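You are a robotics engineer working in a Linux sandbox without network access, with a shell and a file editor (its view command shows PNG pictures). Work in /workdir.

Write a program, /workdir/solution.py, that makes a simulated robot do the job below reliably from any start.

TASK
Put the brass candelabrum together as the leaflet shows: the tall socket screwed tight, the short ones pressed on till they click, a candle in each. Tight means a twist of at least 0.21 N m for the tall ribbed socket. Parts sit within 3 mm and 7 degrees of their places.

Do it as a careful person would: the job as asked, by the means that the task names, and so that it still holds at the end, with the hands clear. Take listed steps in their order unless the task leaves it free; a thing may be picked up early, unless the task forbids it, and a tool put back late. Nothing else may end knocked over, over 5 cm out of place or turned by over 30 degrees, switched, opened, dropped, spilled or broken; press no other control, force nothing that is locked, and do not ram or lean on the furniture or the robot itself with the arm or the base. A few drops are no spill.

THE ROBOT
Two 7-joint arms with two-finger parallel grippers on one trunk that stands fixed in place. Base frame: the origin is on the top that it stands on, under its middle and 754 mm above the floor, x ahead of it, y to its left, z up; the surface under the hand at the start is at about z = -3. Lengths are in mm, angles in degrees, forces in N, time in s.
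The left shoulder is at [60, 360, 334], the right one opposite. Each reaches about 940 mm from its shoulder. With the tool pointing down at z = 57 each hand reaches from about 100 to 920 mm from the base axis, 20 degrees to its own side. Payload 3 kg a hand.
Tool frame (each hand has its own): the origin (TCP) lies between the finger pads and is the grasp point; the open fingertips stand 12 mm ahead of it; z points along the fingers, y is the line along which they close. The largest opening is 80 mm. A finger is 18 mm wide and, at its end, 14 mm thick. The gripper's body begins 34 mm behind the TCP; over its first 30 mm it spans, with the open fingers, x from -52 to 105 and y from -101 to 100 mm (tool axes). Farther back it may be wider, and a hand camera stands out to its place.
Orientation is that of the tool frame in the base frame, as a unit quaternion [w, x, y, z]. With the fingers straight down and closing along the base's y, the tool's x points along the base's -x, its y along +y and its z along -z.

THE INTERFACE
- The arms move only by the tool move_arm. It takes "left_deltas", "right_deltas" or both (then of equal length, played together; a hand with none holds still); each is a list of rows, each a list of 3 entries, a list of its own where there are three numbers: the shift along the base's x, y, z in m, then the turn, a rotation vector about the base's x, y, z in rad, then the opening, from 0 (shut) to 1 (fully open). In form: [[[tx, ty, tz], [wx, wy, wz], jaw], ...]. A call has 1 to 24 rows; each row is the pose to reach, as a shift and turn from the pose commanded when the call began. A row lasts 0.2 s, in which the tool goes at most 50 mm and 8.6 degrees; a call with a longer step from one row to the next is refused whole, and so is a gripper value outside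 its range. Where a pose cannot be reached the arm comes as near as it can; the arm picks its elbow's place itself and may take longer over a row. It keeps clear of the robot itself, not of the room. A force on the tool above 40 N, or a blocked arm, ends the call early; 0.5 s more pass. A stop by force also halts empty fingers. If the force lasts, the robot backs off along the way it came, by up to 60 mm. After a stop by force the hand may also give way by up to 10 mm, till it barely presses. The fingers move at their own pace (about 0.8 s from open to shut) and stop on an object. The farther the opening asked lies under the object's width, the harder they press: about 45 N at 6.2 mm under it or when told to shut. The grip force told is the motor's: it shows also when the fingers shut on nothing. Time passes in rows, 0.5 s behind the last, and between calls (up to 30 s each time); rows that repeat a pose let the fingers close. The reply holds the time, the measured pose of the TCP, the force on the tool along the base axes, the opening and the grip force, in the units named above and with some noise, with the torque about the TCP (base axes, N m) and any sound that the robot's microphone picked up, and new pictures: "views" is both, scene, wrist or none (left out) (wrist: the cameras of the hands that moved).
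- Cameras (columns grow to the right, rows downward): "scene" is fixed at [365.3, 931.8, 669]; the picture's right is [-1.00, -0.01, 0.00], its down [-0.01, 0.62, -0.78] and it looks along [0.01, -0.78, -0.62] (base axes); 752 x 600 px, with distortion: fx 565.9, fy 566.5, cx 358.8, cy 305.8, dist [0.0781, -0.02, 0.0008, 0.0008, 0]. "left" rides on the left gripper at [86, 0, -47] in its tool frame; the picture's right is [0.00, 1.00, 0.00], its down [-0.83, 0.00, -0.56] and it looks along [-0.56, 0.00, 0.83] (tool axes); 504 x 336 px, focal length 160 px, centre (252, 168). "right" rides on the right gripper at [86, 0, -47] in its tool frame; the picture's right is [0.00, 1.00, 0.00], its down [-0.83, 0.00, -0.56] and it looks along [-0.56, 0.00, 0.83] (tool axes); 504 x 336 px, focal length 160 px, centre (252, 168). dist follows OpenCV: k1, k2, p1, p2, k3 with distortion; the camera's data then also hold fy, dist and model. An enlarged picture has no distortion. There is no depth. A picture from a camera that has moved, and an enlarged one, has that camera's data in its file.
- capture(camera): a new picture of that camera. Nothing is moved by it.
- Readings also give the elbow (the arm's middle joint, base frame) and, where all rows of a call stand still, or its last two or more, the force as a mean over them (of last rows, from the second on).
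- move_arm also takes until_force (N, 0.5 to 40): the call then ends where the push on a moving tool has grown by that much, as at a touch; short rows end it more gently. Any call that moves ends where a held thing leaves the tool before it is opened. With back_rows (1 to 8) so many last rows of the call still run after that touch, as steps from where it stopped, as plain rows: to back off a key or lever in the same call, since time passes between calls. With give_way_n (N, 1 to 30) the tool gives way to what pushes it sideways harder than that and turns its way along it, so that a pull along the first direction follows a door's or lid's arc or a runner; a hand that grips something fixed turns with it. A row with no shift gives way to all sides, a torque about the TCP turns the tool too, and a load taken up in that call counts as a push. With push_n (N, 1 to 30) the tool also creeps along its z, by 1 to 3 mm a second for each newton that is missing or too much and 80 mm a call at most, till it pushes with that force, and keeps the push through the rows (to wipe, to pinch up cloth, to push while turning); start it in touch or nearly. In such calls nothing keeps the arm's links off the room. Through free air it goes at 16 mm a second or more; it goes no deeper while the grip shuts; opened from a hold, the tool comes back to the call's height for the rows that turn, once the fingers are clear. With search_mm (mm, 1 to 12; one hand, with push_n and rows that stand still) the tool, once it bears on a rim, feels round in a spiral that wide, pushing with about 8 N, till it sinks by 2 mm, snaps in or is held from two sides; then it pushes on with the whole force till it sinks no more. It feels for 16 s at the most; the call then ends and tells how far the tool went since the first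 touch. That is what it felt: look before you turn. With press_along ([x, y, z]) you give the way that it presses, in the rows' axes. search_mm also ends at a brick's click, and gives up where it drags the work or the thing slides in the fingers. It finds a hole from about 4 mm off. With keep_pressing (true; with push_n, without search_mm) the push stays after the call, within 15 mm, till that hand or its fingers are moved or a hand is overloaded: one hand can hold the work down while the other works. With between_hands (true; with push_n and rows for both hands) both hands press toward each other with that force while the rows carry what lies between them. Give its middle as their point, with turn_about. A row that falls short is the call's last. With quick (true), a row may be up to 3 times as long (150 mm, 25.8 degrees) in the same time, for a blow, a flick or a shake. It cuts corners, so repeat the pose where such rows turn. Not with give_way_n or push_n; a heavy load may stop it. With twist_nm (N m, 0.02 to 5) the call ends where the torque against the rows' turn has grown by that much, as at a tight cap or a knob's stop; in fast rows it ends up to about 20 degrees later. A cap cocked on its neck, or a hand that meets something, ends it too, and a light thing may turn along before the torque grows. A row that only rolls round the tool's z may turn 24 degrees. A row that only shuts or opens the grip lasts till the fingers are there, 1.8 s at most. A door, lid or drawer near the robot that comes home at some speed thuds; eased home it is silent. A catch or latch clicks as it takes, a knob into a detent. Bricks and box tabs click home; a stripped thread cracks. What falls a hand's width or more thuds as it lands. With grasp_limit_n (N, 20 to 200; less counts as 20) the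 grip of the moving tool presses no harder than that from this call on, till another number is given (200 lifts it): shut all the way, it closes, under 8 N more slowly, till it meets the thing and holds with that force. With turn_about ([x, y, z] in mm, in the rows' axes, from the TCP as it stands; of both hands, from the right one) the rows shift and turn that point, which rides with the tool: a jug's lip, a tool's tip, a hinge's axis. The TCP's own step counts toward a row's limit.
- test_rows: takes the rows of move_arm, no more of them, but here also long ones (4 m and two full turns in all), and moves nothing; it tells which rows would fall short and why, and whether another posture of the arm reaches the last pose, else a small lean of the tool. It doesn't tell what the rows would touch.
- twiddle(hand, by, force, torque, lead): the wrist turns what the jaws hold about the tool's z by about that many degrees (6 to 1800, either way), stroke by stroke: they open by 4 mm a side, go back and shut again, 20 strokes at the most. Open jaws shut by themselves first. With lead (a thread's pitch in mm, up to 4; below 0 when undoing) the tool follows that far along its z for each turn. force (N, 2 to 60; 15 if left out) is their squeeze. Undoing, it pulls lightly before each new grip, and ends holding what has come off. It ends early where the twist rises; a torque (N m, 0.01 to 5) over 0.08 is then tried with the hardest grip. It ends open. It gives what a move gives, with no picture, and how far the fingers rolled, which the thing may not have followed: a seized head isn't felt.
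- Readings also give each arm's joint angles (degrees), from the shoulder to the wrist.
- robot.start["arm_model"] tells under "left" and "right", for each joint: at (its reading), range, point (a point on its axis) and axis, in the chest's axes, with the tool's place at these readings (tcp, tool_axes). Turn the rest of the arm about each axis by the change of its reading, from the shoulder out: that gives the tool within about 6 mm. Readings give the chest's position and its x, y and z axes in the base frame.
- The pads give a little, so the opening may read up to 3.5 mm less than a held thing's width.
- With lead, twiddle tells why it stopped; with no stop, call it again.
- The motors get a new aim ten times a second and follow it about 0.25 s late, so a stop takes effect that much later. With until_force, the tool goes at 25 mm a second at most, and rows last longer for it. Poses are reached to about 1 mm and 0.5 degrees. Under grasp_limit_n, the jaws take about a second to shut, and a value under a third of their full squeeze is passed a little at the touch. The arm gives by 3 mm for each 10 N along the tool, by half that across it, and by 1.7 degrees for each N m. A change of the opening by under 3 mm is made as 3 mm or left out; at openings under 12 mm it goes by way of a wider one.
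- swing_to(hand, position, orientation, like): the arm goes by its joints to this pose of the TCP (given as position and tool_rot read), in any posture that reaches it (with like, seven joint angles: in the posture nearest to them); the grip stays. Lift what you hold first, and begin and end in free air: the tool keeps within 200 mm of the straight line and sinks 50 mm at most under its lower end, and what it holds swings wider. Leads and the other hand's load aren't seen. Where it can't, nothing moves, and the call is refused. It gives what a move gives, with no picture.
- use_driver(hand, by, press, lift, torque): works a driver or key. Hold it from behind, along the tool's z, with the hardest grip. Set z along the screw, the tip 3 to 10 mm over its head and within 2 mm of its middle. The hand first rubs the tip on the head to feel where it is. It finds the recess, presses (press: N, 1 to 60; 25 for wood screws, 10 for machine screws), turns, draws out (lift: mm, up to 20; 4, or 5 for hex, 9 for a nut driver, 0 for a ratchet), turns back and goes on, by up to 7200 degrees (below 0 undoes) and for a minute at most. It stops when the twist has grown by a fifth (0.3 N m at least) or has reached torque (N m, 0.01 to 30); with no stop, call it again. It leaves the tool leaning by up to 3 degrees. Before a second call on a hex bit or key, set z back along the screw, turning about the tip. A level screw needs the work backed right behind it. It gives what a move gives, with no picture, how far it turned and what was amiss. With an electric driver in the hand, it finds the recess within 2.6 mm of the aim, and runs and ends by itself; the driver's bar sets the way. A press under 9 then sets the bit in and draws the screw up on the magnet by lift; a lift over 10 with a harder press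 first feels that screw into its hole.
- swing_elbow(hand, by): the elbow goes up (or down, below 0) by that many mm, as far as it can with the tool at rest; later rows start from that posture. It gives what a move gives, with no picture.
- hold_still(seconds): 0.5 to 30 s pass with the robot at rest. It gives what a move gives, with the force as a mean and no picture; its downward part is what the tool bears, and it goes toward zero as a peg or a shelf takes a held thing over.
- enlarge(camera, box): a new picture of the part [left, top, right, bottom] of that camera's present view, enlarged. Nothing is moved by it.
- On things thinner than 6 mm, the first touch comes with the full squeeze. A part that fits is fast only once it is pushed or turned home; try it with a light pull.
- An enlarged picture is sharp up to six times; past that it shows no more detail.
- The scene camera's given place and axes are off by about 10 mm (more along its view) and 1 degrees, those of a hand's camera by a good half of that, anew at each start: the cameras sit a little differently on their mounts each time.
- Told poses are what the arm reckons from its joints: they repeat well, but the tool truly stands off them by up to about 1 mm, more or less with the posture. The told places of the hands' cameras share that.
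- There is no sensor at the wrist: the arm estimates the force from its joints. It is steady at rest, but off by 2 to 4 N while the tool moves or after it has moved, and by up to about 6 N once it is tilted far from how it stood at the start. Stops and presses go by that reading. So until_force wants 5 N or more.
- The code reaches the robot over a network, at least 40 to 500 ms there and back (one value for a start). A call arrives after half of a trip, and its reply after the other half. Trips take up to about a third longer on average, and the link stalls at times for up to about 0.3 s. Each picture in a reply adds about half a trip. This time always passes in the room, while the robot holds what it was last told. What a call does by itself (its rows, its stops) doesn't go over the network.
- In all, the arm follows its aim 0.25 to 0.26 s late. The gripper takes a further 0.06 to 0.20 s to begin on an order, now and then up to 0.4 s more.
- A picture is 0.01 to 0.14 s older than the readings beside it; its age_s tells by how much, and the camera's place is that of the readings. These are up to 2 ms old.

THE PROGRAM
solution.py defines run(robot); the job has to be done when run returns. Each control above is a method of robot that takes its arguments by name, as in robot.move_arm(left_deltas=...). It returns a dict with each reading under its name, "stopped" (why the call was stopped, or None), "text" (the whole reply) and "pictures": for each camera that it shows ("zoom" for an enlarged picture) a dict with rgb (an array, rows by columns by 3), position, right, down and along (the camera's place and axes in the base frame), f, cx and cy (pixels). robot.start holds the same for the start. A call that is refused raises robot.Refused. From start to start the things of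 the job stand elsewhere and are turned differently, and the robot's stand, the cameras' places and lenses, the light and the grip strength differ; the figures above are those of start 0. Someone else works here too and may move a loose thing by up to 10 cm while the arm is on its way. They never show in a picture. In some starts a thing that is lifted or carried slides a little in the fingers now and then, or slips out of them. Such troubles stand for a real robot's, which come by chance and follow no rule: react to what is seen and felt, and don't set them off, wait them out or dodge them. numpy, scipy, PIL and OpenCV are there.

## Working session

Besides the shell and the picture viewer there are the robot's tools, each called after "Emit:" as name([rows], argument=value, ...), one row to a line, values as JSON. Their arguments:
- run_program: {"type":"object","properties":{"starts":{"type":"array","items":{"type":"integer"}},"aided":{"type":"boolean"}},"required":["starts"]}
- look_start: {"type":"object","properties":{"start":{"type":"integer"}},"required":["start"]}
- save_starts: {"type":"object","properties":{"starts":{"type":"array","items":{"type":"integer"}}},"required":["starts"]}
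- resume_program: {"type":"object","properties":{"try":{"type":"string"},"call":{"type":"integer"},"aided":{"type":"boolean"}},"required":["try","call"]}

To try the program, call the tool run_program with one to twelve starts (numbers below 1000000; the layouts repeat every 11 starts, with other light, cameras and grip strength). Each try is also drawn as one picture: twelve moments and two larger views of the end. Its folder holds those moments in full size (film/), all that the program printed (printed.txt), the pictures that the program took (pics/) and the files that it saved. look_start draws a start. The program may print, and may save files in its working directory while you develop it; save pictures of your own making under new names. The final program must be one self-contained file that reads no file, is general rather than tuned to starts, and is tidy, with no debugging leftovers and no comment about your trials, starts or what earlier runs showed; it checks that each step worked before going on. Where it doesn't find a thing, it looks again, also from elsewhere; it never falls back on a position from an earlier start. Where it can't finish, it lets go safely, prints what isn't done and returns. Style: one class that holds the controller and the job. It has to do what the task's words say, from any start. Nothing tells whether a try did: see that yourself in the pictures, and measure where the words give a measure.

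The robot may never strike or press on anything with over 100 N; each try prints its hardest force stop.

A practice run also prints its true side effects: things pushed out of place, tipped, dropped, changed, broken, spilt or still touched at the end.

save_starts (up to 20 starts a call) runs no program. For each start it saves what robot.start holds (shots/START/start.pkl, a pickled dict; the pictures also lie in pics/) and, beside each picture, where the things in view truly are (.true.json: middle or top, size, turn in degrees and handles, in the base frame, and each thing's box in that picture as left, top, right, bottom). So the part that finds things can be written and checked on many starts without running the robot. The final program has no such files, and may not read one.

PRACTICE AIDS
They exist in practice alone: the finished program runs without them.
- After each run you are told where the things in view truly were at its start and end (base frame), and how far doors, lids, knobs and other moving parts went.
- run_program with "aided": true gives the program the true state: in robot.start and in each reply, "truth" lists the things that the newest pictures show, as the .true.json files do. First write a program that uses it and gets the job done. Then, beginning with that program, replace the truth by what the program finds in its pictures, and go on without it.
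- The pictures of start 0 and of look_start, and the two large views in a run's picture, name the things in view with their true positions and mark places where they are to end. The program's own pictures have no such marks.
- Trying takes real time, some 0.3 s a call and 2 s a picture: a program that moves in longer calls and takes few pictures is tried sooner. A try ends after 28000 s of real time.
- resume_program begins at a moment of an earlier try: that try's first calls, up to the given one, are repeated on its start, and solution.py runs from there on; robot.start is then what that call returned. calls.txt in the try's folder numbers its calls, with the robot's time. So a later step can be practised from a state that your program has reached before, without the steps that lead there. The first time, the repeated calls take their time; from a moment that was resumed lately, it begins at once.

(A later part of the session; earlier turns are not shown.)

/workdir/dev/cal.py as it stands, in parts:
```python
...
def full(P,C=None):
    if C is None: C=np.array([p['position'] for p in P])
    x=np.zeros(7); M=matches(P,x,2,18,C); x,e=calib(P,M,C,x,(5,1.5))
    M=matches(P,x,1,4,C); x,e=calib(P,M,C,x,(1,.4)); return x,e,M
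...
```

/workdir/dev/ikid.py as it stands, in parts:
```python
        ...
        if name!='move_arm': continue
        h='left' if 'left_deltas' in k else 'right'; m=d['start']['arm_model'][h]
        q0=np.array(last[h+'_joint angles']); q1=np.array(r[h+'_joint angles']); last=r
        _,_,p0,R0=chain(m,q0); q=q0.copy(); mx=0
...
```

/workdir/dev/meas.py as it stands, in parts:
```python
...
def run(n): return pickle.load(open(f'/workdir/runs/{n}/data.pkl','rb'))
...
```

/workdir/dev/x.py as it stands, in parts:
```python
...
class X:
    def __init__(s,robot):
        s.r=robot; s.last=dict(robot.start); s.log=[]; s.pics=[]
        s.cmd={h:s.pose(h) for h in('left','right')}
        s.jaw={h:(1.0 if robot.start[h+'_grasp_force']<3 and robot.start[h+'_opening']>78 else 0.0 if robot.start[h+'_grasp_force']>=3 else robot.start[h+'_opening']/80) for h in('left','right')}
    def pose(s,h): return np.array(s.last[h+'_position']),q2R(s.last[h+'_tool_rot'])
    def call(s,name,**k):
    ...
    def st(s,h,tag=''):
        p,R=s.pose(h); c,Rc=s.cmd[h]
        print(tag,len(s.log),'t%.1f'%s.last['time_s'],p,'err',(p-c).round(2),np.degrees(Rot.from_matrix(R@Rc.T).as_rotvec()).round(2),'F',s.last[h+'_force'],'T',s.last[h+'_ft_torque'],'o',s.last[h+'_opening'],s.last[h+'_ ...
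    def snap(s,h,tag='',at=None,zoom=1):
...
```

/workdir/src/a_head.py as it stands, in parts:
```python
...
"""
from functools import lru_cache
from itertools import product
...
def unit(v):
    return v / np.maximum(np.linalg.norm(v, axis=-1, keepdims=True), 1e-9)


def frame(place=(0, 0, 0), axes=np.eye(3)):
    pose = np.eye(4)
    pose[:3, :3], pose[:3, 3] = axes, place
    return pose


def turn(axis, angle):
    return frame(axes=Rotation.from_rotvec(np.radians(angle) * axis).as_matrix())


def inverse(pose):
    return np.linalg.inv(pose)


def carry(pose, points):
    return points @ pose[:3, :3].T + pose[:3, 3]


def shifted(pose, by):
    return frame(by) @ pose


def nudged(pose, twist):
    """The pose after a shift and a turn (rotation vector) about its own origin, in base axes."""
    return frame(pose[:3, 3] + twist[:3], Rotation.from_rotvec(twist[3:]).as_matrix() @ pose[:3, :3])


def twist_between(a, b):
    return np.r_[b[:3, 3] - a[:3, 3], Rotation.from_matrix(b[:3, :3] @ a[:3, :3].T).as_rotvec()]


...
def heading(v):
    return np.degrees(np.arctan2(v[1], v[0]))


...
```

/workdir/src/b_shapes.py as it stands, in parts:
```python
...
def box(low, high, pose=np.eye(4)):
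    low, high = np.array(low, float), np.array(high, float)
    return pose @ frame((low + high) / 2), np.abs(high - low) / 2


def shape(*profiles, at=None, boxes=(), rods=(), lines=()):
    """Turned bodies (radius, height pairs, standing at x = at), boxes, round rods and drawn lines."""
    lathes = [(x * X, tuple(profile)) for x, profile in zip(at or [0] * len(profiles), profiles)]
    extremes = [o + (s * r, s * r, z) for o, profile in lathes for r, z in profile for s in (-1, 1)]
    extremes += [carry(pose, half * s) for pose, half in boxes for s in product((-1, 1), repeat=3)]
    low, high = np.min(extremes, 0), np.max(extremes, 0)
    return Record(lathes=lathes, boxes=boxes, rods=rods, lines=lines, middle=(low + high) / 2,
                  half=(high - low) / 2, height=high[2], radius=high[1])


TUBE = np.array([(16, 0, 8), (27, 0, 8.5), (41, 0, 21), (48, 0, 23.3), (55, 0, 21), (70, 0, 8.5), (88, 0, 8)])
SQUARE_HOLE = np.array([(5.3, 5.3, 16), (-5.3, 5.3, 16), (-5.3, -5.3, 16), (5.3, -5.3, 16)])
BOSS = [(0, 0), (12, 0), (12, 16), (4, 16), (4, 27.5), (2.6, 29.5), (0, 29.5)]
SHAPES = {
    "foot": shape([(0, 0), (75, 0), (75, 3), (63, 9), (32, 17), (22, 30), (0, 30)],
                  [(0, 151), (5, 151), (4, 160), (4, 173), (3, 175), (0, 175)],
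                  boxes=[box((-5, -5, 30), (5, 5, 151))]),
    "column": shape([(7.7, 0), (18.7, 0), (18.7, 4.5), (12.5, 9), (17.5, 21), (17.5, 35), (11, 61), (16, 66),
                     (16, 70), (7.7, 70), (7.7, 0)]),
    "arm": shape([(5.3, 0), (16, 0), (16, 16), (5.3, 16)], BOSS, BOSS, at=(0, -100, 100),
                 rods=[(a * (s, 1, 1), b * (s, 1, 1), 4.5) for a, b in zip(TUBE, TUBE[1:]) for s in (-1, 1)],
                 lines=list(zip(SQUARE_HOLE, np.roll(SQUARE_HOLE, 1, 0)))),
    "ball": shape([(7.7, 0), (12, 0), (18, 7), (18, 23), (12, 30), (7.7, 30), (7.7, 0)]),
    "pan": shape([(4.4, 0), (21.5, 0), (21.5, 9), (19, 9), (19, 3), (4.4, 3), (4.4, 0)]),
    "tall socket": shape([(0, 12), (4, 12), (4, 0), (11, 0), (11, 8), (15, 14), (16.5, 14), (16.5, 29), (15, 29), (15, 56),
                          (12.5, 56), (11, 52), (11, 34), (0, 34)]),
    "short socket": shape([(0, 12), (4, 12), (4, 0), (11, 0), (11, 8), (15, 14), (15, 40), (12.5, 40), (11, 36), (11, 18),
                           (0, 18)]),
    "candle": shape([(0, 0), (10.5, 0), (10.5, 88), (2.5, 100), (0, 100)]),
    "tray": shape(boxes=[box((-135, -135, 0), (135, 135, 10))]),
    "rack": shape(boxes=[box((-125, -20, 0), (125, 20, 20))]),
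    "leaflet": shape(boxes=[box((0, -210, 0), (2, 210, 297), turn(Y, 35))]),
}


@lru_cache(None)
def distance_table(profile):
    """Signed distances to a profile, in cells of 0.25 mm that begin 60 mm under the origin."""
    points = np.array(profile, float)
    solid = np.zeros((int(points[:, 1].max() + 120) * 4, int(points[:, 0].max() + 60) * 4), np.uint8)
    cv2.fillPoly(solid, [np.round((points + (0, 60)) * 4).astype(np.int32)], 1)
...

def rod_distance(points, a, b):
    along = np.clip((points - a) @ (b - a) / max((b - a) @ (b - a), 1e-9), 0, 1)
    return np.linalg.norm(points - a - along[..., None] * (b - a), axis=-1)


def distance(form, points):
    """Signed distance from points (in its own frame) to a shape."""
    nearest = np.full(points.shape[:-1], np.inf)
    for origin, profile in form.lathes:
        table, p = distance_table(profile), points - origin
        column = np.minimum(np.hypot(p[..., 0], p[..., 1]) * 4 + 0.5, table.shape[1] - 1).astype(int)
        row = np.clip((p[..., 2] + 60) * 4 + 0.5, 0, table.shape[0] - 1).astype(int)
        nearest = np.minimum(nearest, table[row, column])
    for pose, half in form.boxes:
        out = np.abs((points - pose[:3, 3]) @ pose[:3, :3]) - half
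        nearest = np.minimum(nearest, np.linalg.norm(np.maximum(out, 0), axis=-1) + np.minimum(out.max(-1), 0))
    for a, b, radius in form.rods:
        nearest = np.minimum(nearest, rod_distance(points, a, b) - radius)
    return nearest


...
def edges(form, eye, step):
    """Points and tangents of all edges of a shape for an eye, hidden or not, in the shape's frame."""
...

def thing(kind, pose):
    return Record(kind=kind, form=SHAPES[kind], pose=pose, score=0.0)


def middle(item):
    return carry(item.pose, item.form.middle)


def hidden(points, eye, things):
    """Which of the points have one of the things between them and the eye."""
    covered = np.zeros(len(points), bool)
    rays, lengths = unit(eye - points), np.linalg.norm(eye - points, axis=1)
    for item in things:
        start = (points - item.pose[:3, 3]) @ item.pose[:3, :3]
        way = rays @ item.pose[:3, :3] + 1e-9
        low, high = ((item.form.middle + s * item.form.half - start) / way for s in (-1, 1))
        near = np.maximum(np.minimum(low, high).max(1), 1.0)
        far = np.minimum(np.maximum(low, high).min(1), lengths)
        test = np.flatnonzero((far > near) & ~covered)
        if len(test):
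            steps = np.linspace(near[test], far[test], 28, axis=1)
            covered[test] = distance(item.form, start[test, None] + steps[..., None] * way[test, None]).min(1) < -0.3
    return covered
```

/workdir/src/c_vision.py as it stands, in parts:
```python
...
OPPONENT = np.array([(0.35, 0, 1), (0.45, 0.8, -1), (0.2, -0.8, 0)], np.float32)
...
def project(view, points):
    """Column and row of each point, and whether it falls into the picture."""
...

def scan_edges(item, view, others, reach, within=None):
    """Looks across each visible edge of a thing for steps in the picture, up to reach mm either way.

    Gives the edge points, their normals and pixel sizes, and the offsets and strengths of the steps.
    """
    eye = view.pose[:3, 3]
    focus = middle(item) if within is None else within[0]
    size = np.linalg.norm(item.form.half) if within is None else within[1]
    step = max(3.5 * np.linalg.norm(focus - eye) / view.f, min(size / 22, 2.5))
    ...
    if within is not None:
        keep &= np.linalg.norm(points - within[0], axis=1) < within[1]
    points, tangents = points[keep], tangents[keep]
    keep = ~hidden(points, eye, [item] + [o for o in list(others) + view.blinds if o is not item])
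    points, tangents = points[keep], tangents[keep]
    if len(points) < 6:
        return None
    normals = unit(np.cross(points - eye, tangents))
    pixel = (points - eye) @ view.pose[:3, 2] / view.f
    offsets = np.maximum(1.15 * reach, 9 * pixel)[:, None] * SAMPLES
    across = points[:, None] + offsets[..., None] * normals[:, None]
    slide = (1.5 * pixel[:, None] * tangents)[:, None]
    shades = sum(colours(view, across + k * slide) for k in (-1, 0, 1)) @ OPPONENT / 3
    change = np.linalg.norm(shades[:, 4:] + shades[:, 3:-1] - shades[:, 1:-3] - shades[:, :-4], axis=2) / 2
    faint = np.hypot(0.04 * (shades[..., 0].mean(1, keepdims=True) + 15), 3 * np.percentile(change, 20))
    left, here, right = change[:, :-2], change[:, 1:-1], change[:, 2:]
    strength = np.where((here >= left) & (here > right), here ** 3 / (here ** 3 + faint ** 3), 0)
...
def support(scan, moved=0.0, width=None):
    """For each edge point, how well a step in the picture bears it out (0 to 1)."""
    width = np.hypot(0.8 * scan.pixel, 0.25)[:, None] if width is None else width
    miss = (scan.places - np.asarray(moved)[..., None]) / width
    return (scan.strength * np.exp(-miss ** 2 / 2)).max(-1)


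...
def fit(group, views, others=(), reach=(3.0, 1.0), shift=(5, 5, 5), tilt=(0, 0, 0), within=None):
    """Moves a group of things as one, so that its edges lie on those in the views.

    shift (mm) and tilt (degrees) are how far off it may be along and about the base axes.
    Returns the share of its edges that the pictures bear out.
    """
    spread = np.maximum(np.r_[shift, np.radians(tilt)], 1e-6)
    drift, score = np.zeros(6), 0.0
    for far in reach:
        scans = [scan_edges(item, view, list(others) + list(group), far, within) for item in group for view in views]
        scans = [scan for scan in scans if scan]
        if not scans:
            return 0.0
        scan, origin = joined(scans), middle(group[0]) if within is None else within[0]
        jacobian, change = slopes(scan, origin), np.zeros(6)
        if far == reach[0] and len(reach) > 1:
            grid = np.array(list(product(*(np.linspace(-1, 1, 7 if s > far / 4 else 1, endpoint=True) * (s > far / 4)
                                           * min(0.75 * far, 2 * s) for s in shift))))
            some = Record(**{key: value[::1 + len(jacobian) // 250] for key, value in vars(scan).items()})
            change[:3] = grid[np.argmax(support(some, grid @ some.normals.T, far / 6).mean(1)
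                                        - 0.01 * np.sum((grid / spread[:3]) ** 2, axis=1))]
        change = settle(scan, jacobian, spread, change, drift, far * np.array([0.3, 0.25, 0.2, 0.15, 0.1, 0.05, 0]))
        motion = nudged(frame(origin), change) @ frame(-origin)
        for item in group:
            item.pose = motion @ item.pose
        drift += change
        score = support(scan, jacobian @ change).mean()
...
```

```bash
cd /workdir && python3 - <<'E'
import re
p='src/a_head.py'; s=open(p).read()
s=s.replace('''def carry(pose, points):
    return points @ pose[:3, :3].T + pose[:3, 3]
''','''def carry(pose, points):
    return points @ pose[:3, :3].T + pose[:3, 3]


def pointing(place, yaw, tilt):
    """A tool pose with the fingers down, turned by yaw and tilted so that its camera rises."""
    return frame(place) @ turn(Z, yaw) @ turn(Y, 180 + tilt)
''')
s=s.replace('''    return np.r_[b[:3, 3] - a[:3, 3], Rotation.from_matrix(b[:3, :3] @ a[:3, :3].T).as_rotvec()]
''','''    rotation = Rotation.from_matrix(b[..., :3, :3] @ np.swapaxes(a[..., :3, :3], -1, -2))
    return np.concatenate([b[..., :3, 3] - a[..., :3, 3], rotation.as_rotvec()], -1)


def line(a, b, step, angle=4):
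    """Poses from a (left out) straight to b, in steps no longer and turns no wider than given."""
    twist = twist_between(a, b)
    count = int(max(np.linalg.norm(twist[:3]) / step, np.degrees(np.linalg.norm(twist[3:])) / angle)) + 1
    return [nudged(a, twist * (i + 1) / count) for i in range(count)]
''')
open(p,'w').write(s)

p='src/b_shapes.py'; s=open(p).read()
a=s.index('def shape('); b=s.index('def rod_distance')
s=s[:a]+'''def shape(*profiles, at=None, boxes=(), rods=(), lines=()):
    """Turned bodies (radius, height pairs, standing at x = at), boxes, round rods and drawn lines."""
    lathes = [(x * X, tuple(profile)) for x, profile in zip(at or [0] * len(profiles), profiles)]
    extremes = [o + (s * r, s * r, z) for o, profile in lathes for r, z in profile for s in (-1, 1)]
    extremes += [carry(pose, half * s) for pose, half in boxes for s in product((-1, 1), repeat=3)]
    extremes += [end + s * radius for *ends, radius in rods for end in ends for s in (-1, 1)]
    extremes += [end for ends in lines for end in ends]
    low, high = np.min(extremes, 0), np.max(extremes, 0)
    return Record(lathes=lathes, boxes=boxes, rods=rods, lines=np.array(lines), middle=(low + high) / 2,
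                  half=(high - low) / 2, height=high[2], radius=high[1])


TUBE = np.array([(16, 0, 8), (27, 0, 8.5), (41, 0, 21), (48, 0, 23.3), (55, 0, 21), (70, 0, 8.5), (88, 0, 8)])
SQUARE_HOLE = np.array([(5.3, 5.3, 16), (-5.3, 5.3, 16), (-5.3, -5.3, 16), (5.3, -5.3, 16)])
BOSS = [(0, 0), (11.9, 0), (11.9, 16), (3.9, 16), (3.9, 27), (2.85, 29.5), (0, 29.5)]
NECK = [(0, 13), (4.25, 13), (4.25, 0), (12, 0), (12, 8), (15, 14)]
CANDLE = [(0, 0), (10.35, 0), (10.35, 88), (3, 100), (0, 100)]
RACK_HOLES = (-104, -52, 0, 52, 104)
RACK = box((-130, -21, 0), (130, 21, 22))
SHAPES = {
    "foot": shape([(0, 0), (75, 0), (75, 5), (63, 11), (32, 17), (22, 30), (0, 30)],
                  [(0, 151), (5, 151), (3.9, 158), (3.9, 173), (3, 175), (0, 175)],
                  boxes=[box((-5, -5, 30), (5, 5, 151))]),
    "column": shape([(7.6, 0), (18.8, 0), (18.8, 5), (12.8, 9), (17.4, 23), (17.4, 35), (10.9, 60.5), (16, 65),
                     (16, 70), (7.6, 70), (7.6, 0)]),
    "arm": shape([(5.3, 0), (16, 0), (16, 16), (5.3, 16)], BOSS, BOSS, at=(0, -100, 100),
                 rods=[(a * (s, 1, 1), b * (s, 1, 1), 4.5) for a, b in zip(TUBE, TUBE[1:]) for s in (-1, 1)],
                 lines=list(zip(SQUARE_HOLE, np.roll(SQUARE_HOLE, 1, 0)))),
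    "ball": shape([(7.6, 0), (13, 0), (18.4, 7.4), (18.4, 22.6), (13, 30), (7.6, 30), (7.6, 0)]),
    "pan": shape([(4.45, 0), (22, 0), (22, 9), (20, 9), (20, 3), (4.45, 3), (4.45, 0)]),
    "tall socket": shape(NECK + [(16.6, 14), (16.6, 30), (15, 30), (15, 56), (12.1, 56), (11, 52), (11, 34), (0, 34)]),
    "short socket": shape(NECK + [(15, 40), (12.1, 40), (11, 36), (11, 18), (0, 18)]),
    "candle": shape(CANDLE),
    "tray": shape(boxes=[box((-135, -133, 0), (135, 133, 10))]),
    "rack": shape(boxes=[RACK]),
    "full rack": shape(*[CANDLE] * 5, at=RACK_HOLES, boxes=[RACK]),
    "leaflet": shape(boxes=[box((0, -210, 0), (2, 210, 297), turn(Y, 35))]),
    "table": shape(boxes=[box((-500, -1200, -60), (1300, 1200, 0))]),
    "clutter": shape(boxes=[box((-600, -300, 0), (600, 300, 310))]),
    "arm base": shape([(0, 0), (78, 0), (78, 45), (64, 140), (64, 334), (0, 334)],
                      boxes=[box((-155, -97, 0), (40, 97, 55))]),
    "post": shape([(0, 0), (60, 0), (60, 155), (0, 155)], boxes=[box((-160, -50, 100), (45, 50, 900))]),
    "finger": shape(boxes=[box((-9.5, 0, -5.5), (9.5, 15, 12)), box((-10.5, 11, -36), (10.5, 27, -20)),
                           box((-10, 3, -32), (10, 12, -7), turn(X, 30)), box((-16, -45, -90), (16, 100, -33))]),
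    "finger edges": shape(lines=[((8.8, 0.5, -5), (8.8, 8.5, -5)), ((-8.8, 0.5, -4.9), (-8.8, 7.5, -4.9)),
                                 ((8.8, 9.2, -5), (8.8, 9.5, 8)), ((8.7, 14.2, -5), (8.7, 14.2, 8)),
                                 ((8, 8.1, -5), (-8.8, 8.1, -5)), ((8.7, 15.6, -5.1), (9.3, 25.4, -21.5)),
                                 ((8.7, 8.1, -5.2), (9.3, 17.3, -21.7)), ((-8.7, 8.1, -5.2), (-9.1, 14.2, -16.2))]),
}


@lru_cache(None)
def distance_table(profile):
    """Signed distances to a profile, in cells of 0.25 mm that reach 40 mm beyond it."""
    points = np.array(profile, float)
    solid = np.zeros((int(points[:, 1].max() + 80) * 4, int(points[:, 0].max() + 40) * 4), np.uint8)
    cv2.fillPoly(solid, [np.round((points + (0, 40)) * 4).astype(np.int32)], 1)
    outside, inside = (cv2.distanceTransform(m, cv2.DIST_L2, cv2.DIST_MASK_PRECISE) for m in (1 - solid, solid))
    return (outside - np.maximum(inside - 1, 0)) / 4


'''+s[b:]
s=s.replace('''        column = np.minimum(np.hypot(p[..., 0], p[..., 1]) * 4 + 0.5, table.shape[1] - 1).astype(int)
        row = np.clip((p[..., 2] + 60) * 4 + 0.5, 0, table.shape[0] - 1).astype(int)
        nearest = np.minimum(nearest, table[row, column])
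''','''        out, up = np.hypot(p[..., 0], p[..., 1]) * 4, (p[..., 2] + 40) * 4
        column, row = np.minimum(out, table.shape[1] - 1), np.clip(up, 0, table.shape[0] - 1)
        beyond = np.hypot(out - column, up - row) / 5
        nearest = np.minimum(nearest, table[(row + 0.5).astype(int), (column + 0.5).astype(int)] + beyond)
''')
s=s.replace('''def thing(kind, pose):
    return Record(kind=kind, form=SHAPES[kind], pose=pose, score=0.0)
''','''def thing(kind, pose):
    return Record(key=object(), kind=kind, form=SHAPES[kind], pose=pose)
''')
s=s.replace('''def hidden(points''','''def room(points, things, enough=100.0):
    """Distance from each point to the nearest of the things, or enough where it is more."""
    flat = points.reshape(-1, 3)
    limit = np.broadcast_to(enough, points.shape[:-1]).ravel()
    nearest = limit.astype(float)
    for item in things:
        centre, extent = middle(item), np.abs(item.pose[:3, :3]) @ item.form.half
        near = np.flatnonzero(np.abs(flat[:, 1] - centre[1]) < extent[1] + limit)
        near = near[(np.abs(flat[near] - centre) - extent).max(1) < limit[near]]
        if len(near):
            nearest[near] = np.minimum(nearest[near], distance(item.form, carry(inverse(item.pose), flat[near])))
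    return nearest.reshape(points.shape[:-1])


def hidden(points''')
open(p,'w').write(s)

p='src/c_vision.py'; s=open(p).read()
a=s.index('def scan_edges'); b=s.index('    pixel = (points - eye)')
s=s[:a]+'''def visible_edges(item, view, others, step, within=None):
    """Points, tangents and normals of the edges that a view shows of a thing, within (centre, radius)."""
    eye = view.pose[:3, 3]
    points, tangents = edges(item.form, carry(inverse(item.pose), eye), step)
    points, tangents = carry(item.pose, points), tangents @ item.pose[:3, :3].T
    keep = project(view, points)[2]
    if within is not None:
        keep &= np.linalg.norm(points - within[0], axis=1) < within[1]
    keep[keep] = ~hidden(points[keep], eye, [item] + [o for o in list(others) + view.blinds if o is not item])
    return points[keep], tangents[keep], unit(np.cross(points[keep] - eye, tangents[keep]))


def edge_field(view, shrink):
    """The steps in a shrunk picture as complex numbers: their strength and twice their direction."""
    if shrink not in view.fields:
        small = cv2.resize(view.rgb, None, fx=1 / shrink, fy=1 / shrink, interpolation=cv2.INTER_AREA) @ OPPONENT
        squared = ((cv2.Scharr(small, -1, 1, 0) + 1j * cv2.Scharr(small, -1, 0, 1)) ** 2).sum(2) / 256
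        faint = (0.06 * (small[..., 0] + 15)) ** 2 + 9 * np.percentile(np.abs(squared), 20)
        view.fields[shrink] = np.pad(squared / (np.abs(squared) + faint), (0, 1)).astype(np.complex64)
    return view.fields[shrink]


def match(group, views, others, offsets, grain):
    """For each offset of a group of things, how well its edges run along steps about grain mm wide."""
    total, count = np.zeros(len(offsets)), 10
    for item, view in product(group, views):
        step = max(2 * grain, np.linalg.norm(item.form.half) / 20)
        points, _, normals = visible_edges(item, view, others, step)
        if len(points):
            shrink = max(1, round(grain * view.f / np.mean((points - view.pose[:3, 3]) @ view.pose[:3, 2])))
            across = np.exp(-2j * np.arctan2(normals @ view.pose[:3, 1], normals @ view.pose[:3, 0]))
            for some in np.array_split(np.arange(len(offsets)), 1 + len(offsets) * len(points) // 100000):
                u, v, inside = project(view, points + offsets[some, None])
                rows, columns = ((w * inside / shrink).astype(int) for w in (v + 0.5, u + 0.5))
                total[some] += (edge_field(view, shrink)[rows, columns] * inside @ across).real
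            count += len(points)
    return total / count


def best_matches(guesses, views, others, offsets, grain):
    """The guessed things, each at its best offset, from the best match down."""
    for item in guesses:
        scores = match([item], views, others, offsets, grain)
        item.pose, item.score = shifted(item.pose, offsets[scores.argmax()]), scores.max()
    return sorted(guesses, key=lambda item: -item.score)


def scan_edges(item, view, others, reach, within=None):
    """Looks across each visible edge of a thing for steps in the picture, up to reach mm either way.

    Gives the edge points, their normals and pixel sizes, and the offsets and strengths of the steps.
    """
    eye = view.pose[:3, 3]
    focus, size = within or (middle(item), np.linalg.norm(item.form.half))
    step = max(3.5 * np.linalg.norm(focus - eye) / view.f, min(size / 22, 2.5))
    points, tangents, normals = visible_edges(item, view, others, step, within)
    if len(points) < 6:
        return None
'''+s[b:]
s=s.replace('''            grid = np.array(list(product(*(np.linspace(-1, 1, 7 if s > far / 4 else 1, endpoint=True) * (s > far / 4)
                                           * min(0.75 * far, 2 * s) for s in shift))))
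''','''            grid = lattice(np.minimum(0.75 * far, 2 * spread[:3]), far / 4)
''')
open(p,'w').write(s)
p='src/a_head.py'; s=open(p).read()
s=s.rstrip()+'''


def lattice(reach, step):
    """Offsets in steps that fill a box reaching so far either way along x, y and z."""
    ranges = (np.arange(-int(r / step), int(r / step) + 1) * float(step) for r in reach)
    return np.stack(np.meshgrid(*ranges, indexing="ij"), -1).reshape(-1, 3)


'''
open(p,'w').write(s)
E
cat > src/d_arms.py <<'E'
# -------------------------------------------------------------------------------------- arms
# For keeping clear of things, a hand and an arm are balls (x, y, z, radius), their margin included.

FINGER_BALLS = np.array([(x, y, z, 4) for x in (-5.5, 0, 5.5) for y, z in
                         ((4, 8), (10.5, 8), (4, 3), (10.5, 3), (4, -2), (11, -3), (14.5, -9), (18.5, -15), (22, -21))]
                        + [(x, 19, -29, 9) for x in (-3, 3)])
BODY_BALLS = np.array([(0, y, -50, 18) for y in np.linspace(-88, 88, 17)]
                      + [(0, y, z, 27) for y in np.linspace(-80, 80, 7) for z in (-64, -84)]
                      + [(-38, y, z, 20) for y in (-8, 8) for z in (-62, -82)]
                      + [(92, y, -62, 21) for y in (-12, 12)] + [(72, 0, -84, 16), (50, 0, -96, 16)]
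                      + [(0, 0, z, 56) for z in (-135, -170, -205, -225)])


def hand_balls(opening):
    finger = FINGER_BALLS + (0, opening / 2, 0, 0)
    return np.vstack([finger, finger * (1, -1, 1, 1), BODY_BALLS])


def load_balls(kind, grip):
    """Balls round a held part, in the tool's frame."""
    form = SHAPES[kind]
    radius = form.half.min()
    centres = lattice(form.half - radius, max(form.half.max() - radius, 1) / np.ceil(form.half.max() / radius))
    if kind == "pan":
        centres = centres[np.linalg.norm(centres, axis=1) < form.radius - 3]
    return np.c_[carry(grip, centres + form.middle), np.full(len(centres), 1.3 * radius)]


def placed(balls, tools):
    return balls[:, :3] @ np.swapaxes(tools[:, :3, :3], 1, 2) + tools[:, None, :3, 3]


def kinematics(model, joints):
    """Points on the joints' axes, the axes and the tool's pose, for each row of joint angles."""
    links, points, axes = np.tile(model.chest, (len(joints), 1, 1)), [], []
    for point, axis, angles in zip(model.point, model.axis, np.radians(joints - model.at).T):
        points.append(links[:, :3, :3] @ point + links[:, :3, 3])
        axes.append(links[:, :3, :3] @ axis)
        links[:, :3, :3] = links[:, :3, :3] @ Rotation.from_rotvec(np.outer(angles, axis)).as_matrix()
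        links[:, :3, 3] = points[-1] - links[:, :3, :3] @ point
    return np.stack(points, 1), np.stack(axes, 1), links @ frame(model.tcp, model.tool_axes.T)


def link_balls(model, joints):
    """Centres of balls of 65 mm radius along the upper arm, and along the elbow and forearm."""
    points, axes, _ = (np.swapaxes(part, 0, 1) for part in kinematics(model, joints))
    upper = [points[1] + s * axes[1] for s in (-65, 65)] + [points[1] - s * axes[2] for s in (80, 160, 240)]
    lower = [points[3] + s * axes[3] for s in (-45, 45)] + [points[4] + s * axes[4] for s in (250, 330)]
    lower += [points[4] + s * axes[4] + t * axes[5] for s in (0, 80, 160) for t in (-50, 50)]
    return np.stack(upper, 1), np.stack(lower, 1)


def follow(model, joints, goals, rounds):
    """Joint angles that reach the goals by the least motion, as the robot finds them, and what is missed."""
    for _ in range(rounds):
        points, axes, tools = kinematics(model, joints)
        jacobian = np.concatenate([np.cross(axes, tools[:, None, :3, 3] - points) / 1000, axes], 2)
        miss = twist_between(tools, goals) / (1000, 1000, 1000, 1, 1, 1)
        normal = np.swapaxes(jacobian, 1, 2) @ jacobian + 1e-5 * np.eye(6)
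        step = np.degrees(jacobian @ np.linalg.solve(normal, miss[..., None]))[..., 0]
        joints = joints + step / np.maximum(1, np.abs(step).max(1, keepdims=True) / 15)
    return joints, np.linalg.norm(miss, axis=1)


def postures(model, goals):
    """Joint angles with the elbow up for each goal, and how many degrees they stay from the joints' ends."""
    away = goals[:, :3, 3] - 200 * goals[:, :3, 2] - carry(model.chest, model.point[0])
    joints = np.tile([0.0, 15, 0, 135, 0, 30, 0], (len(goals), 1))
    joints[:, 0] = heading(away.T) * model.axis[0, 2]
    relative = np.swapaxes(kinematics(model, joints)[2], 1, 2) @ goals
    joints[:, 6] = -heading([relative[:, 0, 0] + relative[:, 1, 1], relative[:, 1, 0] - relative[:, 0, 1]])
    joints, miss = follow(model, joints, goals, 14)
    joints[:, 6] = (joints[:, 6] - model.range[6].mean() + 180) % 360 + model.range[6].mean() - 180
    return joints, np.where(miss < 0.003, leeway(model, joints), -1.0)


def leeway(model, joints):
    return np.minimum(joints - model.range[:, 0], model.range[:, 1] - joints).min(-1)


E
cat > build.py <<'E'
import glob,sys,re
s=''.join(open(f).read() for f in sorted(glob.glob('/workdir/src/[a-y]_*.py'))).rstrip()+'\n'
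open('/workdir/dev/sol.py','w').write(s+'\n\ndef log(*a): print(*a)\ndef show(*a,**k): pass\n')
if sys.argv[1:]:
    for extra in sys.argv[1:]: s+='\n\n'+open(extra).read()
else: s=re.sub(r'.*#D\n','',s)
open('/workdir/solution.py','w').write(s)
E
python3 build.py && python3 - <<'E'
import sys; sys.path.insert(0,'/workdir/dev')
from meas import *
d=run('006_start8'); p=d['pics'][4]; print({k:v for k,v in p.items() if k not in('rgb','truth')})
print(d['start']['arm_model']['right'])
print(pointing((0,0,0),0,34))
E
```

```text
{'position': array([ 273. , -149.1,  294.3]), 'right': array([0., 1., 0.]), 'down': array([ 0.98, -0.  , -0.19]), 'along': array([-0.19,  0.  , -0.98]), 'f': 351.3, 'cx': 252.0, 'cy': -32.1, 'age_s': 0.114, 'tag': 'fing', 'hand': 'right', 'call': 15, 'pose': (array([ 299.6, -150. ,  200.3]), array([[-0.71,  0.  , -0.71],
       [ 0.  ,  1.  ,  0.  ],
       [ 0.71,  0.  , -0.71]])), 'q': [1.1, -2.7, 28.1, 143.4, 21.4, 81.0, 17.1], 'opening': 80.0}
{'at': [-14.5, -6.22, 36.91, 134.11, 4.76, 51.02, 19.27], 'range': [[-164.0, 164.0], [-99.0, 99.0], [-164.0, 164.0], [6.0, 174.0], [-164.0, 164.0], [-33.0, 179.0], [-209.0, 119.0]], 'point': [[60.0, -360.0, 0.0], [60.0, -360.0, 0.0], [26.9, -351.4, 314.2], [102.7, -319.9, 321.3], [431.0, -198.1, 143.3], [431.0, -198.1, 143.3], [514.0, -169.2, 36.3]], 'axis': [[0.0, 0.0, 1.0], [0.2503, 0.9682, 0.0], [-0.1049, 0.0271, 0.9941], [-0.3779, 0.9236, -0.0651], [0.7335, 0.2557, -0.6298], [-0.3296, 0.9441, -0.0005], [-0.0007, -0.0008, -1.0]], 'slides': [False, False, False, False, False, False, False], 'tcp': [513.9, -169.3, -63.7], 'tool_axes': [[-1.0, 0.0004, 0.0007], [0.0004, 1.0, -0.0008], [-0.0007, -0.0008, -1.0]]}
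[[-0.83  0.   -0.56  0.  ]
 [ 0.    1.    0.    0.  ]
 [ 0.56  0.   -0.83  0.  ]
 [ 0.    0.    0.    1.  ]]
```

```bash
cd /workdir && python3 - <<'E'
p='src/d_arms.py'; s=open(p).read()
s=s.replace('''    upper = [points[1] + s * axes[1] for s in (-65, 65)] + [points[1] - s * axes[2] for s in (80, 160, 240)]
    lower = [points[3] + s * axes[3] for s in (-45, 45)] + [points[4] + s * axes[4] for s in (250, 330)]
    lower += [points[4] + s * axes[4] + t * axes[5] for s in (0, 80, 160) for t in (-50, 50)]
''','''    forearm = axes[4] * np.sign((model.point[3] - model.point[4]) @ model.axis[4])
    upper = [points[1] + s * axes[1] for s in (-65, 65)]
    upper += [points[1] + s * (points[2] - points[1]) for s in (0.25, 0.5, 0.75)]
    lower = [points[3] + s * axes[3] for s in (-45, 45)] + [points[4] + s * forearm for s in (250, 330)]
    lower += [points[4] + s * forearm + t * axes[5] for s in (0, 80, 160) for t in (-50, 50)]
''')
s=s.replace('''    joints[:, 6] = -heading([relative[:, 0, 0] + relative[:, 1, 1], relative[:, 1, 0] - relative[:, 0, 1]])
''','''    roll = heading([relative[:, 0, 0] + relative[:, 1, 1], relative[:, 1, 0] - relative[:, 0, 1]])
    joints[:, 6] = roll * (model.axis[6] @ model.tool_axes[2])
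''')
open(p,'w').write(s)
E
cat > src/f_control.py <<'E'
class Assembler:
    """The controller of both arms, what it knows of the table, and the job.

    A step that did not work raises RuntimeError; the job then looks again and tries anew.
    """

    def __init__(self, robot):
        self.robot = robot
        self.arms = []
        for name in ("left", "right"):
            model = Record(**{key: np.array(value, float) for key, value in robot.start["arm_model"][name].items()})
            model.chest = frame(robot.start["chest position"], np.transpose(robot.start["chest axes"]))
            side = np.sign(model.point[0, 1])
            self.arms.append(Record(name=name, model=model, side=side, mount=np.eye(4), jaw=80.0, held=None, grip=None,
                                    rest=pointing((430, 660 * side, 420), 40 * side, 0), resting=False, body=[]))
        self.fixtures = [thing("post", np.eye(4))]
        self.fixtures += [thing("arm base", frame(arm.model.point[0] * (1, 1, 0))) for arm in self.arms]
        self.loose, self.built = [], []
        self.read(robot.start)

    # ------------------------------------------------------------------------------ moving

    def read(self, reply):
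        for arm in self.arms:
            if f"{arm.name}_position" in reply:
                axes = Rotation.from_quat(np.roll(reply[f"{arm.name}_tool_rot"], -1)).as_matrix()
                arm.pose = frame(reply[f"{arm.name}_position"], axes)
                arm.joints = np.array(reply[f"{arm.name}_joint angles"])
                arm.force, arm.torque = (np.array(reply[f"{arm.name}_{key}"]) for key in ("force", "ft_torque"))
                arm.opening = reply[f"{arm.name}_opening"]
        return reply

    def rows(self, arm, poses):
        twists = twist_between(arm.pose, np.array(poses))
        return {f"{arm.name}_deltas": [[(t[:3] / 1000).tolist(), t[3:].tolist(), arm.jaw / 80] for t in twists]}

    def play(self, arm, poses, **options):
        """Moves through the poses, one a row, and gives the last reply; only a stop that was asked for is allowed."""
        for first in range(0, len(poses), 24):
            reply = self.read(self.robot.move_arm(**self.rows(arm, poses[first:first + 24]), **options))
            stop = reply["stopped"]
            if any("out of reach" in key for key in reply):
                raise RuntimeError("the arm fell short of its goal")
            if stop and (not options or "left the tool" in stop or "limit" in stop):
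                raise RuntimeError(stop)
            if stop:
                break
        return reply

    def glide(self, arm, goal, step=12.0, **options):
        """Moves straight to the goal, and tells whether the hand was stopped on the way."""
        return bool(self.play(arm, line(arm.pose, goal, step), **options)["stopped"])

    def set_jaw(self, arm, opening):
        arm.jaw = float(np.clip(opening, 0, 80))
        self.play(arm, [arm.pose] * 3)

    def things(self, *but):
        return [item for item in self.fixtures + self.built + self.loose if item not in but]

    def clearance(self, arm, tools, balls, joints=None, ignore=()):
        """For each tool pose, how far (up to 25 mm) the balls and, with joints, the arm stay from everything."""
        centres, radii, gaps = placed(balls, tools), balls[:, 3], 25.0
        if joints is not None:
            upper, lower = link_balls(arm.model, joints)
            gaps = (np.linalg.norm(centres[:, :, None] - upper[:, None], axis=3).min(2) - radii - 65).min(1)
            centres, radii = np.concatenate([centres, lower], 1), np.r_[radii, np.full(lower.shape[1], 65)]
        things = self.things(*ignore) + [part for other in self.arms if other is not arm for part in other.body]
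        return np.minimum(gaps, (room(centres, things, radii + 25) - radii).min(1))

    def ease(self, arm, tools, balls, ignore=()):
        """A cost for standing in each pose: low with room and far from the joints' ends, infinite if impossible."""
        cost = np.full(len(tools), np.inf)
        free = np.flatnonzero(self.clearance(arm, tools, balls, ignore=ignore) > 1)
        if len(free):
            joints, spare = postures(arm.model, tools[free])
            gaps = self.clearance(arm, tools[free], balls, joints, ignore)
            good = (spare > 2) & (gaps > 1)
            cost[free[good]] = 15 / spare[good] + 3 / gaps[good] + np.abs(joints - arm.joints)[good].max(1) / 300
        return cost

    def arches(self, arm, goal, balls):
        """Ways to the goal that follow the joints' straight way, lifted to several heights."""
        end = postures(arm.model, goal[None])[0][0]
        share = np.linspace(0, 1, 8 + int(np.abs(end - arm.joints).max() / 3))
        course = kinematics(arm.model, arm.joints + np.outer(share, end - arm.joints))[2]
        errors = twist_between(course[[0, -1]], np.array([arm.pose, goal]))
        course = np.array([nudged(pose, (1 - s, s) @ errors) for pose, s in zip(course, share)])
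        lowest = (placed(balls, course)[..., 2] - balls[:, 3]).min(1)
        far = np.linalg.norm((goal - arm.pose)[:2, 3]) > 120
        floors = [z for z in (60, 130, 200, 270, 340) if z > lowest.min() and (z > 100 or not far)]
        if not far or lowest.min() > 130:
            yield course
        for floor, rise, fall in product(floors, (1e-6, 0.35), (1e-6, 0.35)):
            lifted = course.copy()
            ramp = np.clip(np.minimum((share + 1e-6) / rise, (1 + 1e-6 - share) / fall), 0, 1)
            lifted[:, 2, 3] += np.maximum(floor - lowest, 0) * ramp
            yield np.array([arm.pose] + line(arm.pose, lifted[0], 10) + list(lifted[1:]) + line(lifted[-1], goal, 10))

    def route(self, arm, goal, beyond=()):
        """The rows of a free way to the goal, slow where it is narrow, from where the poses beyond are in reach."""
        balls = hand_balls(max(arm.opening, arm.jaw))
        if arm.held:
            balls = np.vstack([balls, load_balls(arm.held.kind, arm.grip)])
        least = min(2, self.clearance(arm, np.array([arm.pose, goal]), balls).min() - 1)
        ways = []
        for way in self.arches(arm, goal, balls):
            gaps = ndimage.minimum_filter1d(self.clearance(arm, way, balls), 3)[1:]
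            if gaps.min() > least:
                moves = np.linalg.norm(twist_between(way[:-1], way[1:]).reshape(-1, 2, 3), axis=2)
                rows = np.maximum(moves @ (1, 100) / np.clip(2 * gaps, 6, 40), np.degrees(moves[:, 1]) / 7.5) + 1e-6
                ways.append((rows @ (1 + 20 / np.maximum(gaps, 1)), way, np.r_[0, np.cumsum(rows)]))
        for _, way, times in sorted(ways, key=lambda entry: entry[0]):
            marks = np.interp(np.linspace(0, times[-1], int(times[-1]) + 2)[1:-1], times, np.arange(len(way)))
            poses = [nudged(way[int(m)], m % 1 * twist_between(way[int(m)], way[int(m) + 1])) for m in marks] + [goal]
            if self.can_follow(arm, poses + list(beyond)):
                return poses
        return None

    def can_follow(self, arm, poses):
        """Whether the joints stay in their ranges and the arm stays clear on the way through the poses."""
        joints = [arm.joints[None]]
        for pose in poses:
            joints.append(follow(arm.model, joints[-1], pose, 3)[0])
        joints = np.vstack(joints)
        spare = leeway(arm.model, joints)
        gaps = self.clearance(arm, np.array([arm.pose] + poses), BODY_BALLS, joints)
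        if spare.min() < min(1.5, spare[0] - 0.2) or gaps.min() < min(0, gaps[0] - 1):
            return False
        reply = self.robot.test_rows(**self.rows(arm, poses[::-(len(poses) // 24 + 1)][::-1]))
        return not any("would fall short" in key for key in reply)

    def travel(self, arm, goal, beyond=()):
        """Takes the hand to the goal, with the other arm out of the way; tells whether there was a way."""
        for other in self.arms:
            if other is not arm and goal is not arm.rest:
                self.rest(other)
        self.raise_elbow(arm)
        poses = self.route(arm, goal, beyond)
        if poses:
            arm.resting = False
            self.play(arm, poses)
        return bool(poses)

    def raise_elbow(self, arm):
        """Brings the elbow back up where it has strayed, if the hand has room."""
        elbows = kinematics(arm.model, np.vstack([arm.joints, postures(arm.model, arm.pose[None])[0]]))[0][:, 3]
        strayed = np.linalg.norm(elbows[0] - elbows[1]) > 70 and elbows[0, 2] < elbows[1, 2] - 3
        if strayed and self.clearance(arm, arm.pose[None], hand_balls(arm.opening))[0] > 10:
            with suppress(self.robot.Refused):
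                self.read(self.robot.swing_elbow(hand=arm.name, by=200))

    def rest(self, arm):
        """Takes an arm aside and notes the room that it takes up there."""
        if not arm.resting:
            between = pointing((450, 330 * arm.side, 380), 0, 0)
            if not (self.travel(arm, arm.rest) or self.travel(arm, between) and self.travel(arm, arm.rest)):
                raise RuntimeError(f"the {arm.name} arm finds no way out")
            centres = np.vstack([*np.concatenate(link_balls(arm.model, arm.joints[None]), 1),
                                 carry(arm.pose, lattice((50, 50, 0), 50) - 50 * Z)])
            arm.body = [Record(form=shape(rods=[(centre, centre, 80) for centre in centres]), pose=np.eye(4))]
            arm.resting = True

E
cat > src/g_seeing.py <<'E'
    # ------------------------------------------------------------------------------ seeing

    def view(self, arm, picture):
        told = frame(picture["position"], np.transpose([picture[key] for key in ("right", "down", "along")]))
        fingers = [arm.pose @ np.diag((1, side, 1, 1)) @ frame(arm.opening / 2 * Y) for side in (-1, 1)]
        return Record(rgb=cv2.GaussianBlur(picture["rgb"], (0, 0), 0.8), f=picture["f"], cx=picture["cx"],
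                      cy=picture["cy"], arm=arm, told=told, pose=told @ arm.mount, fields={},
                      blinds=[thing("finger", pose) for pose in fingers])

    def look(self, arm, point, span):
        """An enlarged view that shows span mm round a point, from top to bottom."""
        x, y, z = carry(inverse(arm.pose @ CAMERA @ arm.mount), point)
        half = np.clip(round(FOCUS * span / 4 / max(z, 20)), 14, 84) * np.array((3, 2))
        centre = np.clip(np.round(PICTURE / 2 + FOCUS * np.array((x, y)) / max(z, 20)), half, PICTURE - half)
        reply = self.robot.enlarge(camera=arm.name, box=np.r_[centre - half, centre + half].astype(int).tolist())
        return self.view(arm, reply["pictures"]["zoom"])

    def panorama(self, arm):
        """A sharp view of all that the camera shows above the fingers, joined from six enlarged ones."""
        tiles = [[self.robot.enlarge(camera=arm.name, box=(np.tile(PICTURE // 3, 2) * (i, j, i + 1, j + 1)).tolist())
                  ["pictures"]["zoom"] for i in range(3)] for j in range(2)]
        whole = np.vstack([np.hstack([tile["rgb"] for tile in row]) for row in tiles])
        return self.view(arm, dict(tiles[0][0], rgb=whole))

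    def overlook(self, arm, stations):
        """Panoramas from high over the table; stations are given for the left side."""
        poses = (pointing((x, y * arm.side, z), yaw * arm.side, tilt) for x, y, z, yaw, tilt in stations)
        return [self.panorama(arm) for pose in poses if self.travel(arm, pose)]

E
cat > src/e_job.py <<'E'
CAMERA = frame((86, 0, -47), np.transpose([Y, (-0.8264, 0, -0.5631), (-0.5631, 0, 0.8264)]))
FOCUS, PICTURE = 160, np.array((504, 336))
STATIONS = [(420, 300, 350, -170, 0), (430, 380, 350, -10, 34), (330, 120, 350, 45, 18)]


E
sed -i 's/^from functools import lru_cache/from contextlib import suppress\nfrom functools import lru_cache/' src/a_head.py
cat > dev/dbg.py <<'E'
import pickle, time, os, sys, traceback
np.set_printoptions(precision=2, suppress=True, linewidth=250)
_L = open('log.txt', 'w'); _N = [0, 0.0, 0]
def log(*a): print('[%d t%.0f c%.0f]' % (_N[0], _N[1], time.process_time()), *a, file=_L, flush=True)
def bare(v): return Record(**{k: x for k, x in vars(v).items() if k not in ('arm', 'fields', 'blinds')}, hand=v.arm.name, blinds=[(b.kind, b.pose) for b in v.blinds])
def show(tag, views, group, others=(), within=None):
    os.makedirs('dbg', exist_ok=True); ims = []
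    for view in views:
        im = np.clip(view.rgb * 1.3, 0, 255).astype(np.uint8)
        for it in group:
            s = scan_edges(it, view, list(others) + list(group), 1.0, within)
            if not s: continue
            u, v, _ = project(view, s.points)
            for a, b, c in zip(u, v, support(s)): cv2.circle(im, (int(a * 16), int(b * 16)), 14, (0, 255, 0) if c > .4 else (255, 0, 255), -1, cv2.LINE_AA, 4)
        ims.append(im)
    if not ims: return
    h = max(i.shape[0] for i in ims); _N[2] += 1
    name = 'dbg/%04d_%03d_%s' % (_N[0], _N[2], tag.replace(' ', '_'))
    cv2.imwrite(name + '.jpg', np.hstack([np.pad(i, ((0, h - len(i)), (0, 0), (0, 0))) for i in ims])[..., ::-1])
    if h < 400: pickle.dump(dict(views=[Record(**dict(vars(bare(v)), rgb=cv2.imencode('.jpg', v.rgb, [1, 97])[1])) for v in views], group=[(t.kind, t.pose) for t in group], others=[(t.kind, t.pose) for t in others], within=within), open(name + '.pkl', 'wb'))
class Spy:
    def __init__(s, r): s.r = r; s.start = r.start; s.Refused = r.Refused; s.truth = r.start.get('truth')
    def __getattr__(s, name):
        def f(**k):
            try: r = getattr(s.r, name)(**k)
            except s.Refused as e: log('REFUSED', name, e); raise
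            finally: _N[0] += 1
            _N[1] = r.get('time_s', _N[1])
            e = {a: b for a, b in r.items() if not a.startswith(('left_', 'right_', 'chest')) and a not in ('text', 'truth', 'pictures', 'time_s') and 'times;' not in a and 'allow' not in a and b is not None}
            h = k.get('hand') or ('left' if 'left_deltas' in k else 'right')
            if h + '_position' in r:
                rows = k.get(h + '_deltas', [])
                log('  .', name[:7], h[0], len(rows), {a: b for a, b in k.items() if 'deltas' not in a and a != 'hand'} or '', r[h + '_position'], 'F', r[h + '_force'], 'T', r[h + '_ft_torque'], 'o', r[h + '_opening'], r[h + '_grasp_force'], np.round(r[h + '_joint angles']).astype(int), e or '')
            elif name == 'test_rows' and any('short' in a for a in e): log('  . test', str(e)[:200])
            return r
        return f
E
cat > dev/t_survey.py <<'E'
def run(robot):
    a = Assembler(Spy(robot)); out = dict(wide=[], near=[], start={k: v for k, v in robot.start.items() if k != 'pictures'})
    for arm in a.arms:
        arm.jaw = 40
        a.glide(arm, shifted(arm.pose, (400 - arm.pose[2, 3]) * Z), 40)
    a.fixtures += [thing('clutter', frame((600, y, 0))) for y in (-600, 0, 600)]
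    for arm in a.arms:
        out['wide'] += [bare(v) for v in a.overlook(arm, STATIONS)]
        out['near'] += [bare(a.look(arm, arm.pose[:3, 3] - 5 * arm.pose[:3, 2], 100))]
    pickle.dump(out, open('survey.pkl', 'wb'))
E
python3 build.py dev/dbg.py dev/t_survey.py
```

```text
(no output)
```

Emit:
run_program(starts=[0], aided=true)

```text
start 0: the program ran to its end; ended at 37 s after 54 calls; force stops 0; side effects: none; picture: runs/010_start0/film.png
truly, at the start (base frame, mm): candelabrum foot middle [377.0, 104.0, 84.0], turned -19.0 degrees; tall column middle [331.0, 477.0, 42.0], turned -99.0 degrees; brass ball middle [259.0, 553.0, 12.0], turned -135.0 degrees; curved arm middle [449.0, 358.0, 21.0], turned -99.0 degrees; curved arm middle [388.0, 367.0, 21.0], turned -99.0 degrees; drip pan middle [232.0, 289.0, 11.0], turned 140.0 degrees; short candle middle [381.0, -103.0, 57.0], turned -100.0 degrees; drip pan middle [323.0, 403.0, 11.0], turned -89.0 degrees; short candle middle [372.0, -155.0, 57.0], turned -100.0 degrees; drip pan middle [250.0, 378.0, 11.0], turned -99.0 degrees; short candle middle [363.0, -206.0, 57.0], turned -100.0 degrees; drip pan middle [306.0, 250.0, 11.0], turned -82.0 degrees; short candle middle [354.0, -257.0, 57.0], turned -100.0 degrees; drip pan middle [147.0, -272.0, 11.0], turned -179.0 degrees; short candle middle [345.0, -308.0, 57.0], turned -100.0 degrees; tall ribbed socket middle [316.0, -152.0, 23.0], turned -151.0 degrees
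truly, at the end (base frame, mm): candelabrum foot middle [377.0, 104.0, 84.0], turned -19.0 degrees; tall column middle [331.0, 477.0, 42.0], turned -99.0 degrees; brass ball middle [259.0, 553.0, 12.0], turned -135.0 degrees; curved arm middle [449.0, 358.0, 21.0], turned -99.0 degrees; curved arm middle [388.0, 367.0, 21.0], turned -99.0 degrees; drip pan middle [232.0, 289.0, 11.0], turned 140.0 degrees; short candle middle [381.0, -103.0, 57.0], turned -100.0 degrees; drip pan middle [323.0, 403.0, 11.0], turned -89.0 degrees; short candle middle [372.0, -155.0, 57.0], turned -100.0 degrees; drip pan middle [250.0, 378.0, 11.0], turned -99.0 degrees; short candle middle [363.0, -206.0, 57.0], turned -100.0 degrees; drip pan middle [306.0, 250.0, 11.0], turned -82.0 degrees; short candle middle [354.0, -257.0, 57.0], turned -100.0 degrees; drip pan middle [147.0, -272.0, 11.0], turned -179.0 degrees; short candle middle [345.0, -308.0, 57.0], turned -100.0 degrees; tall ribbed socket middle [316.0, -152.0, 23.0], turned -151.0 degrees
```

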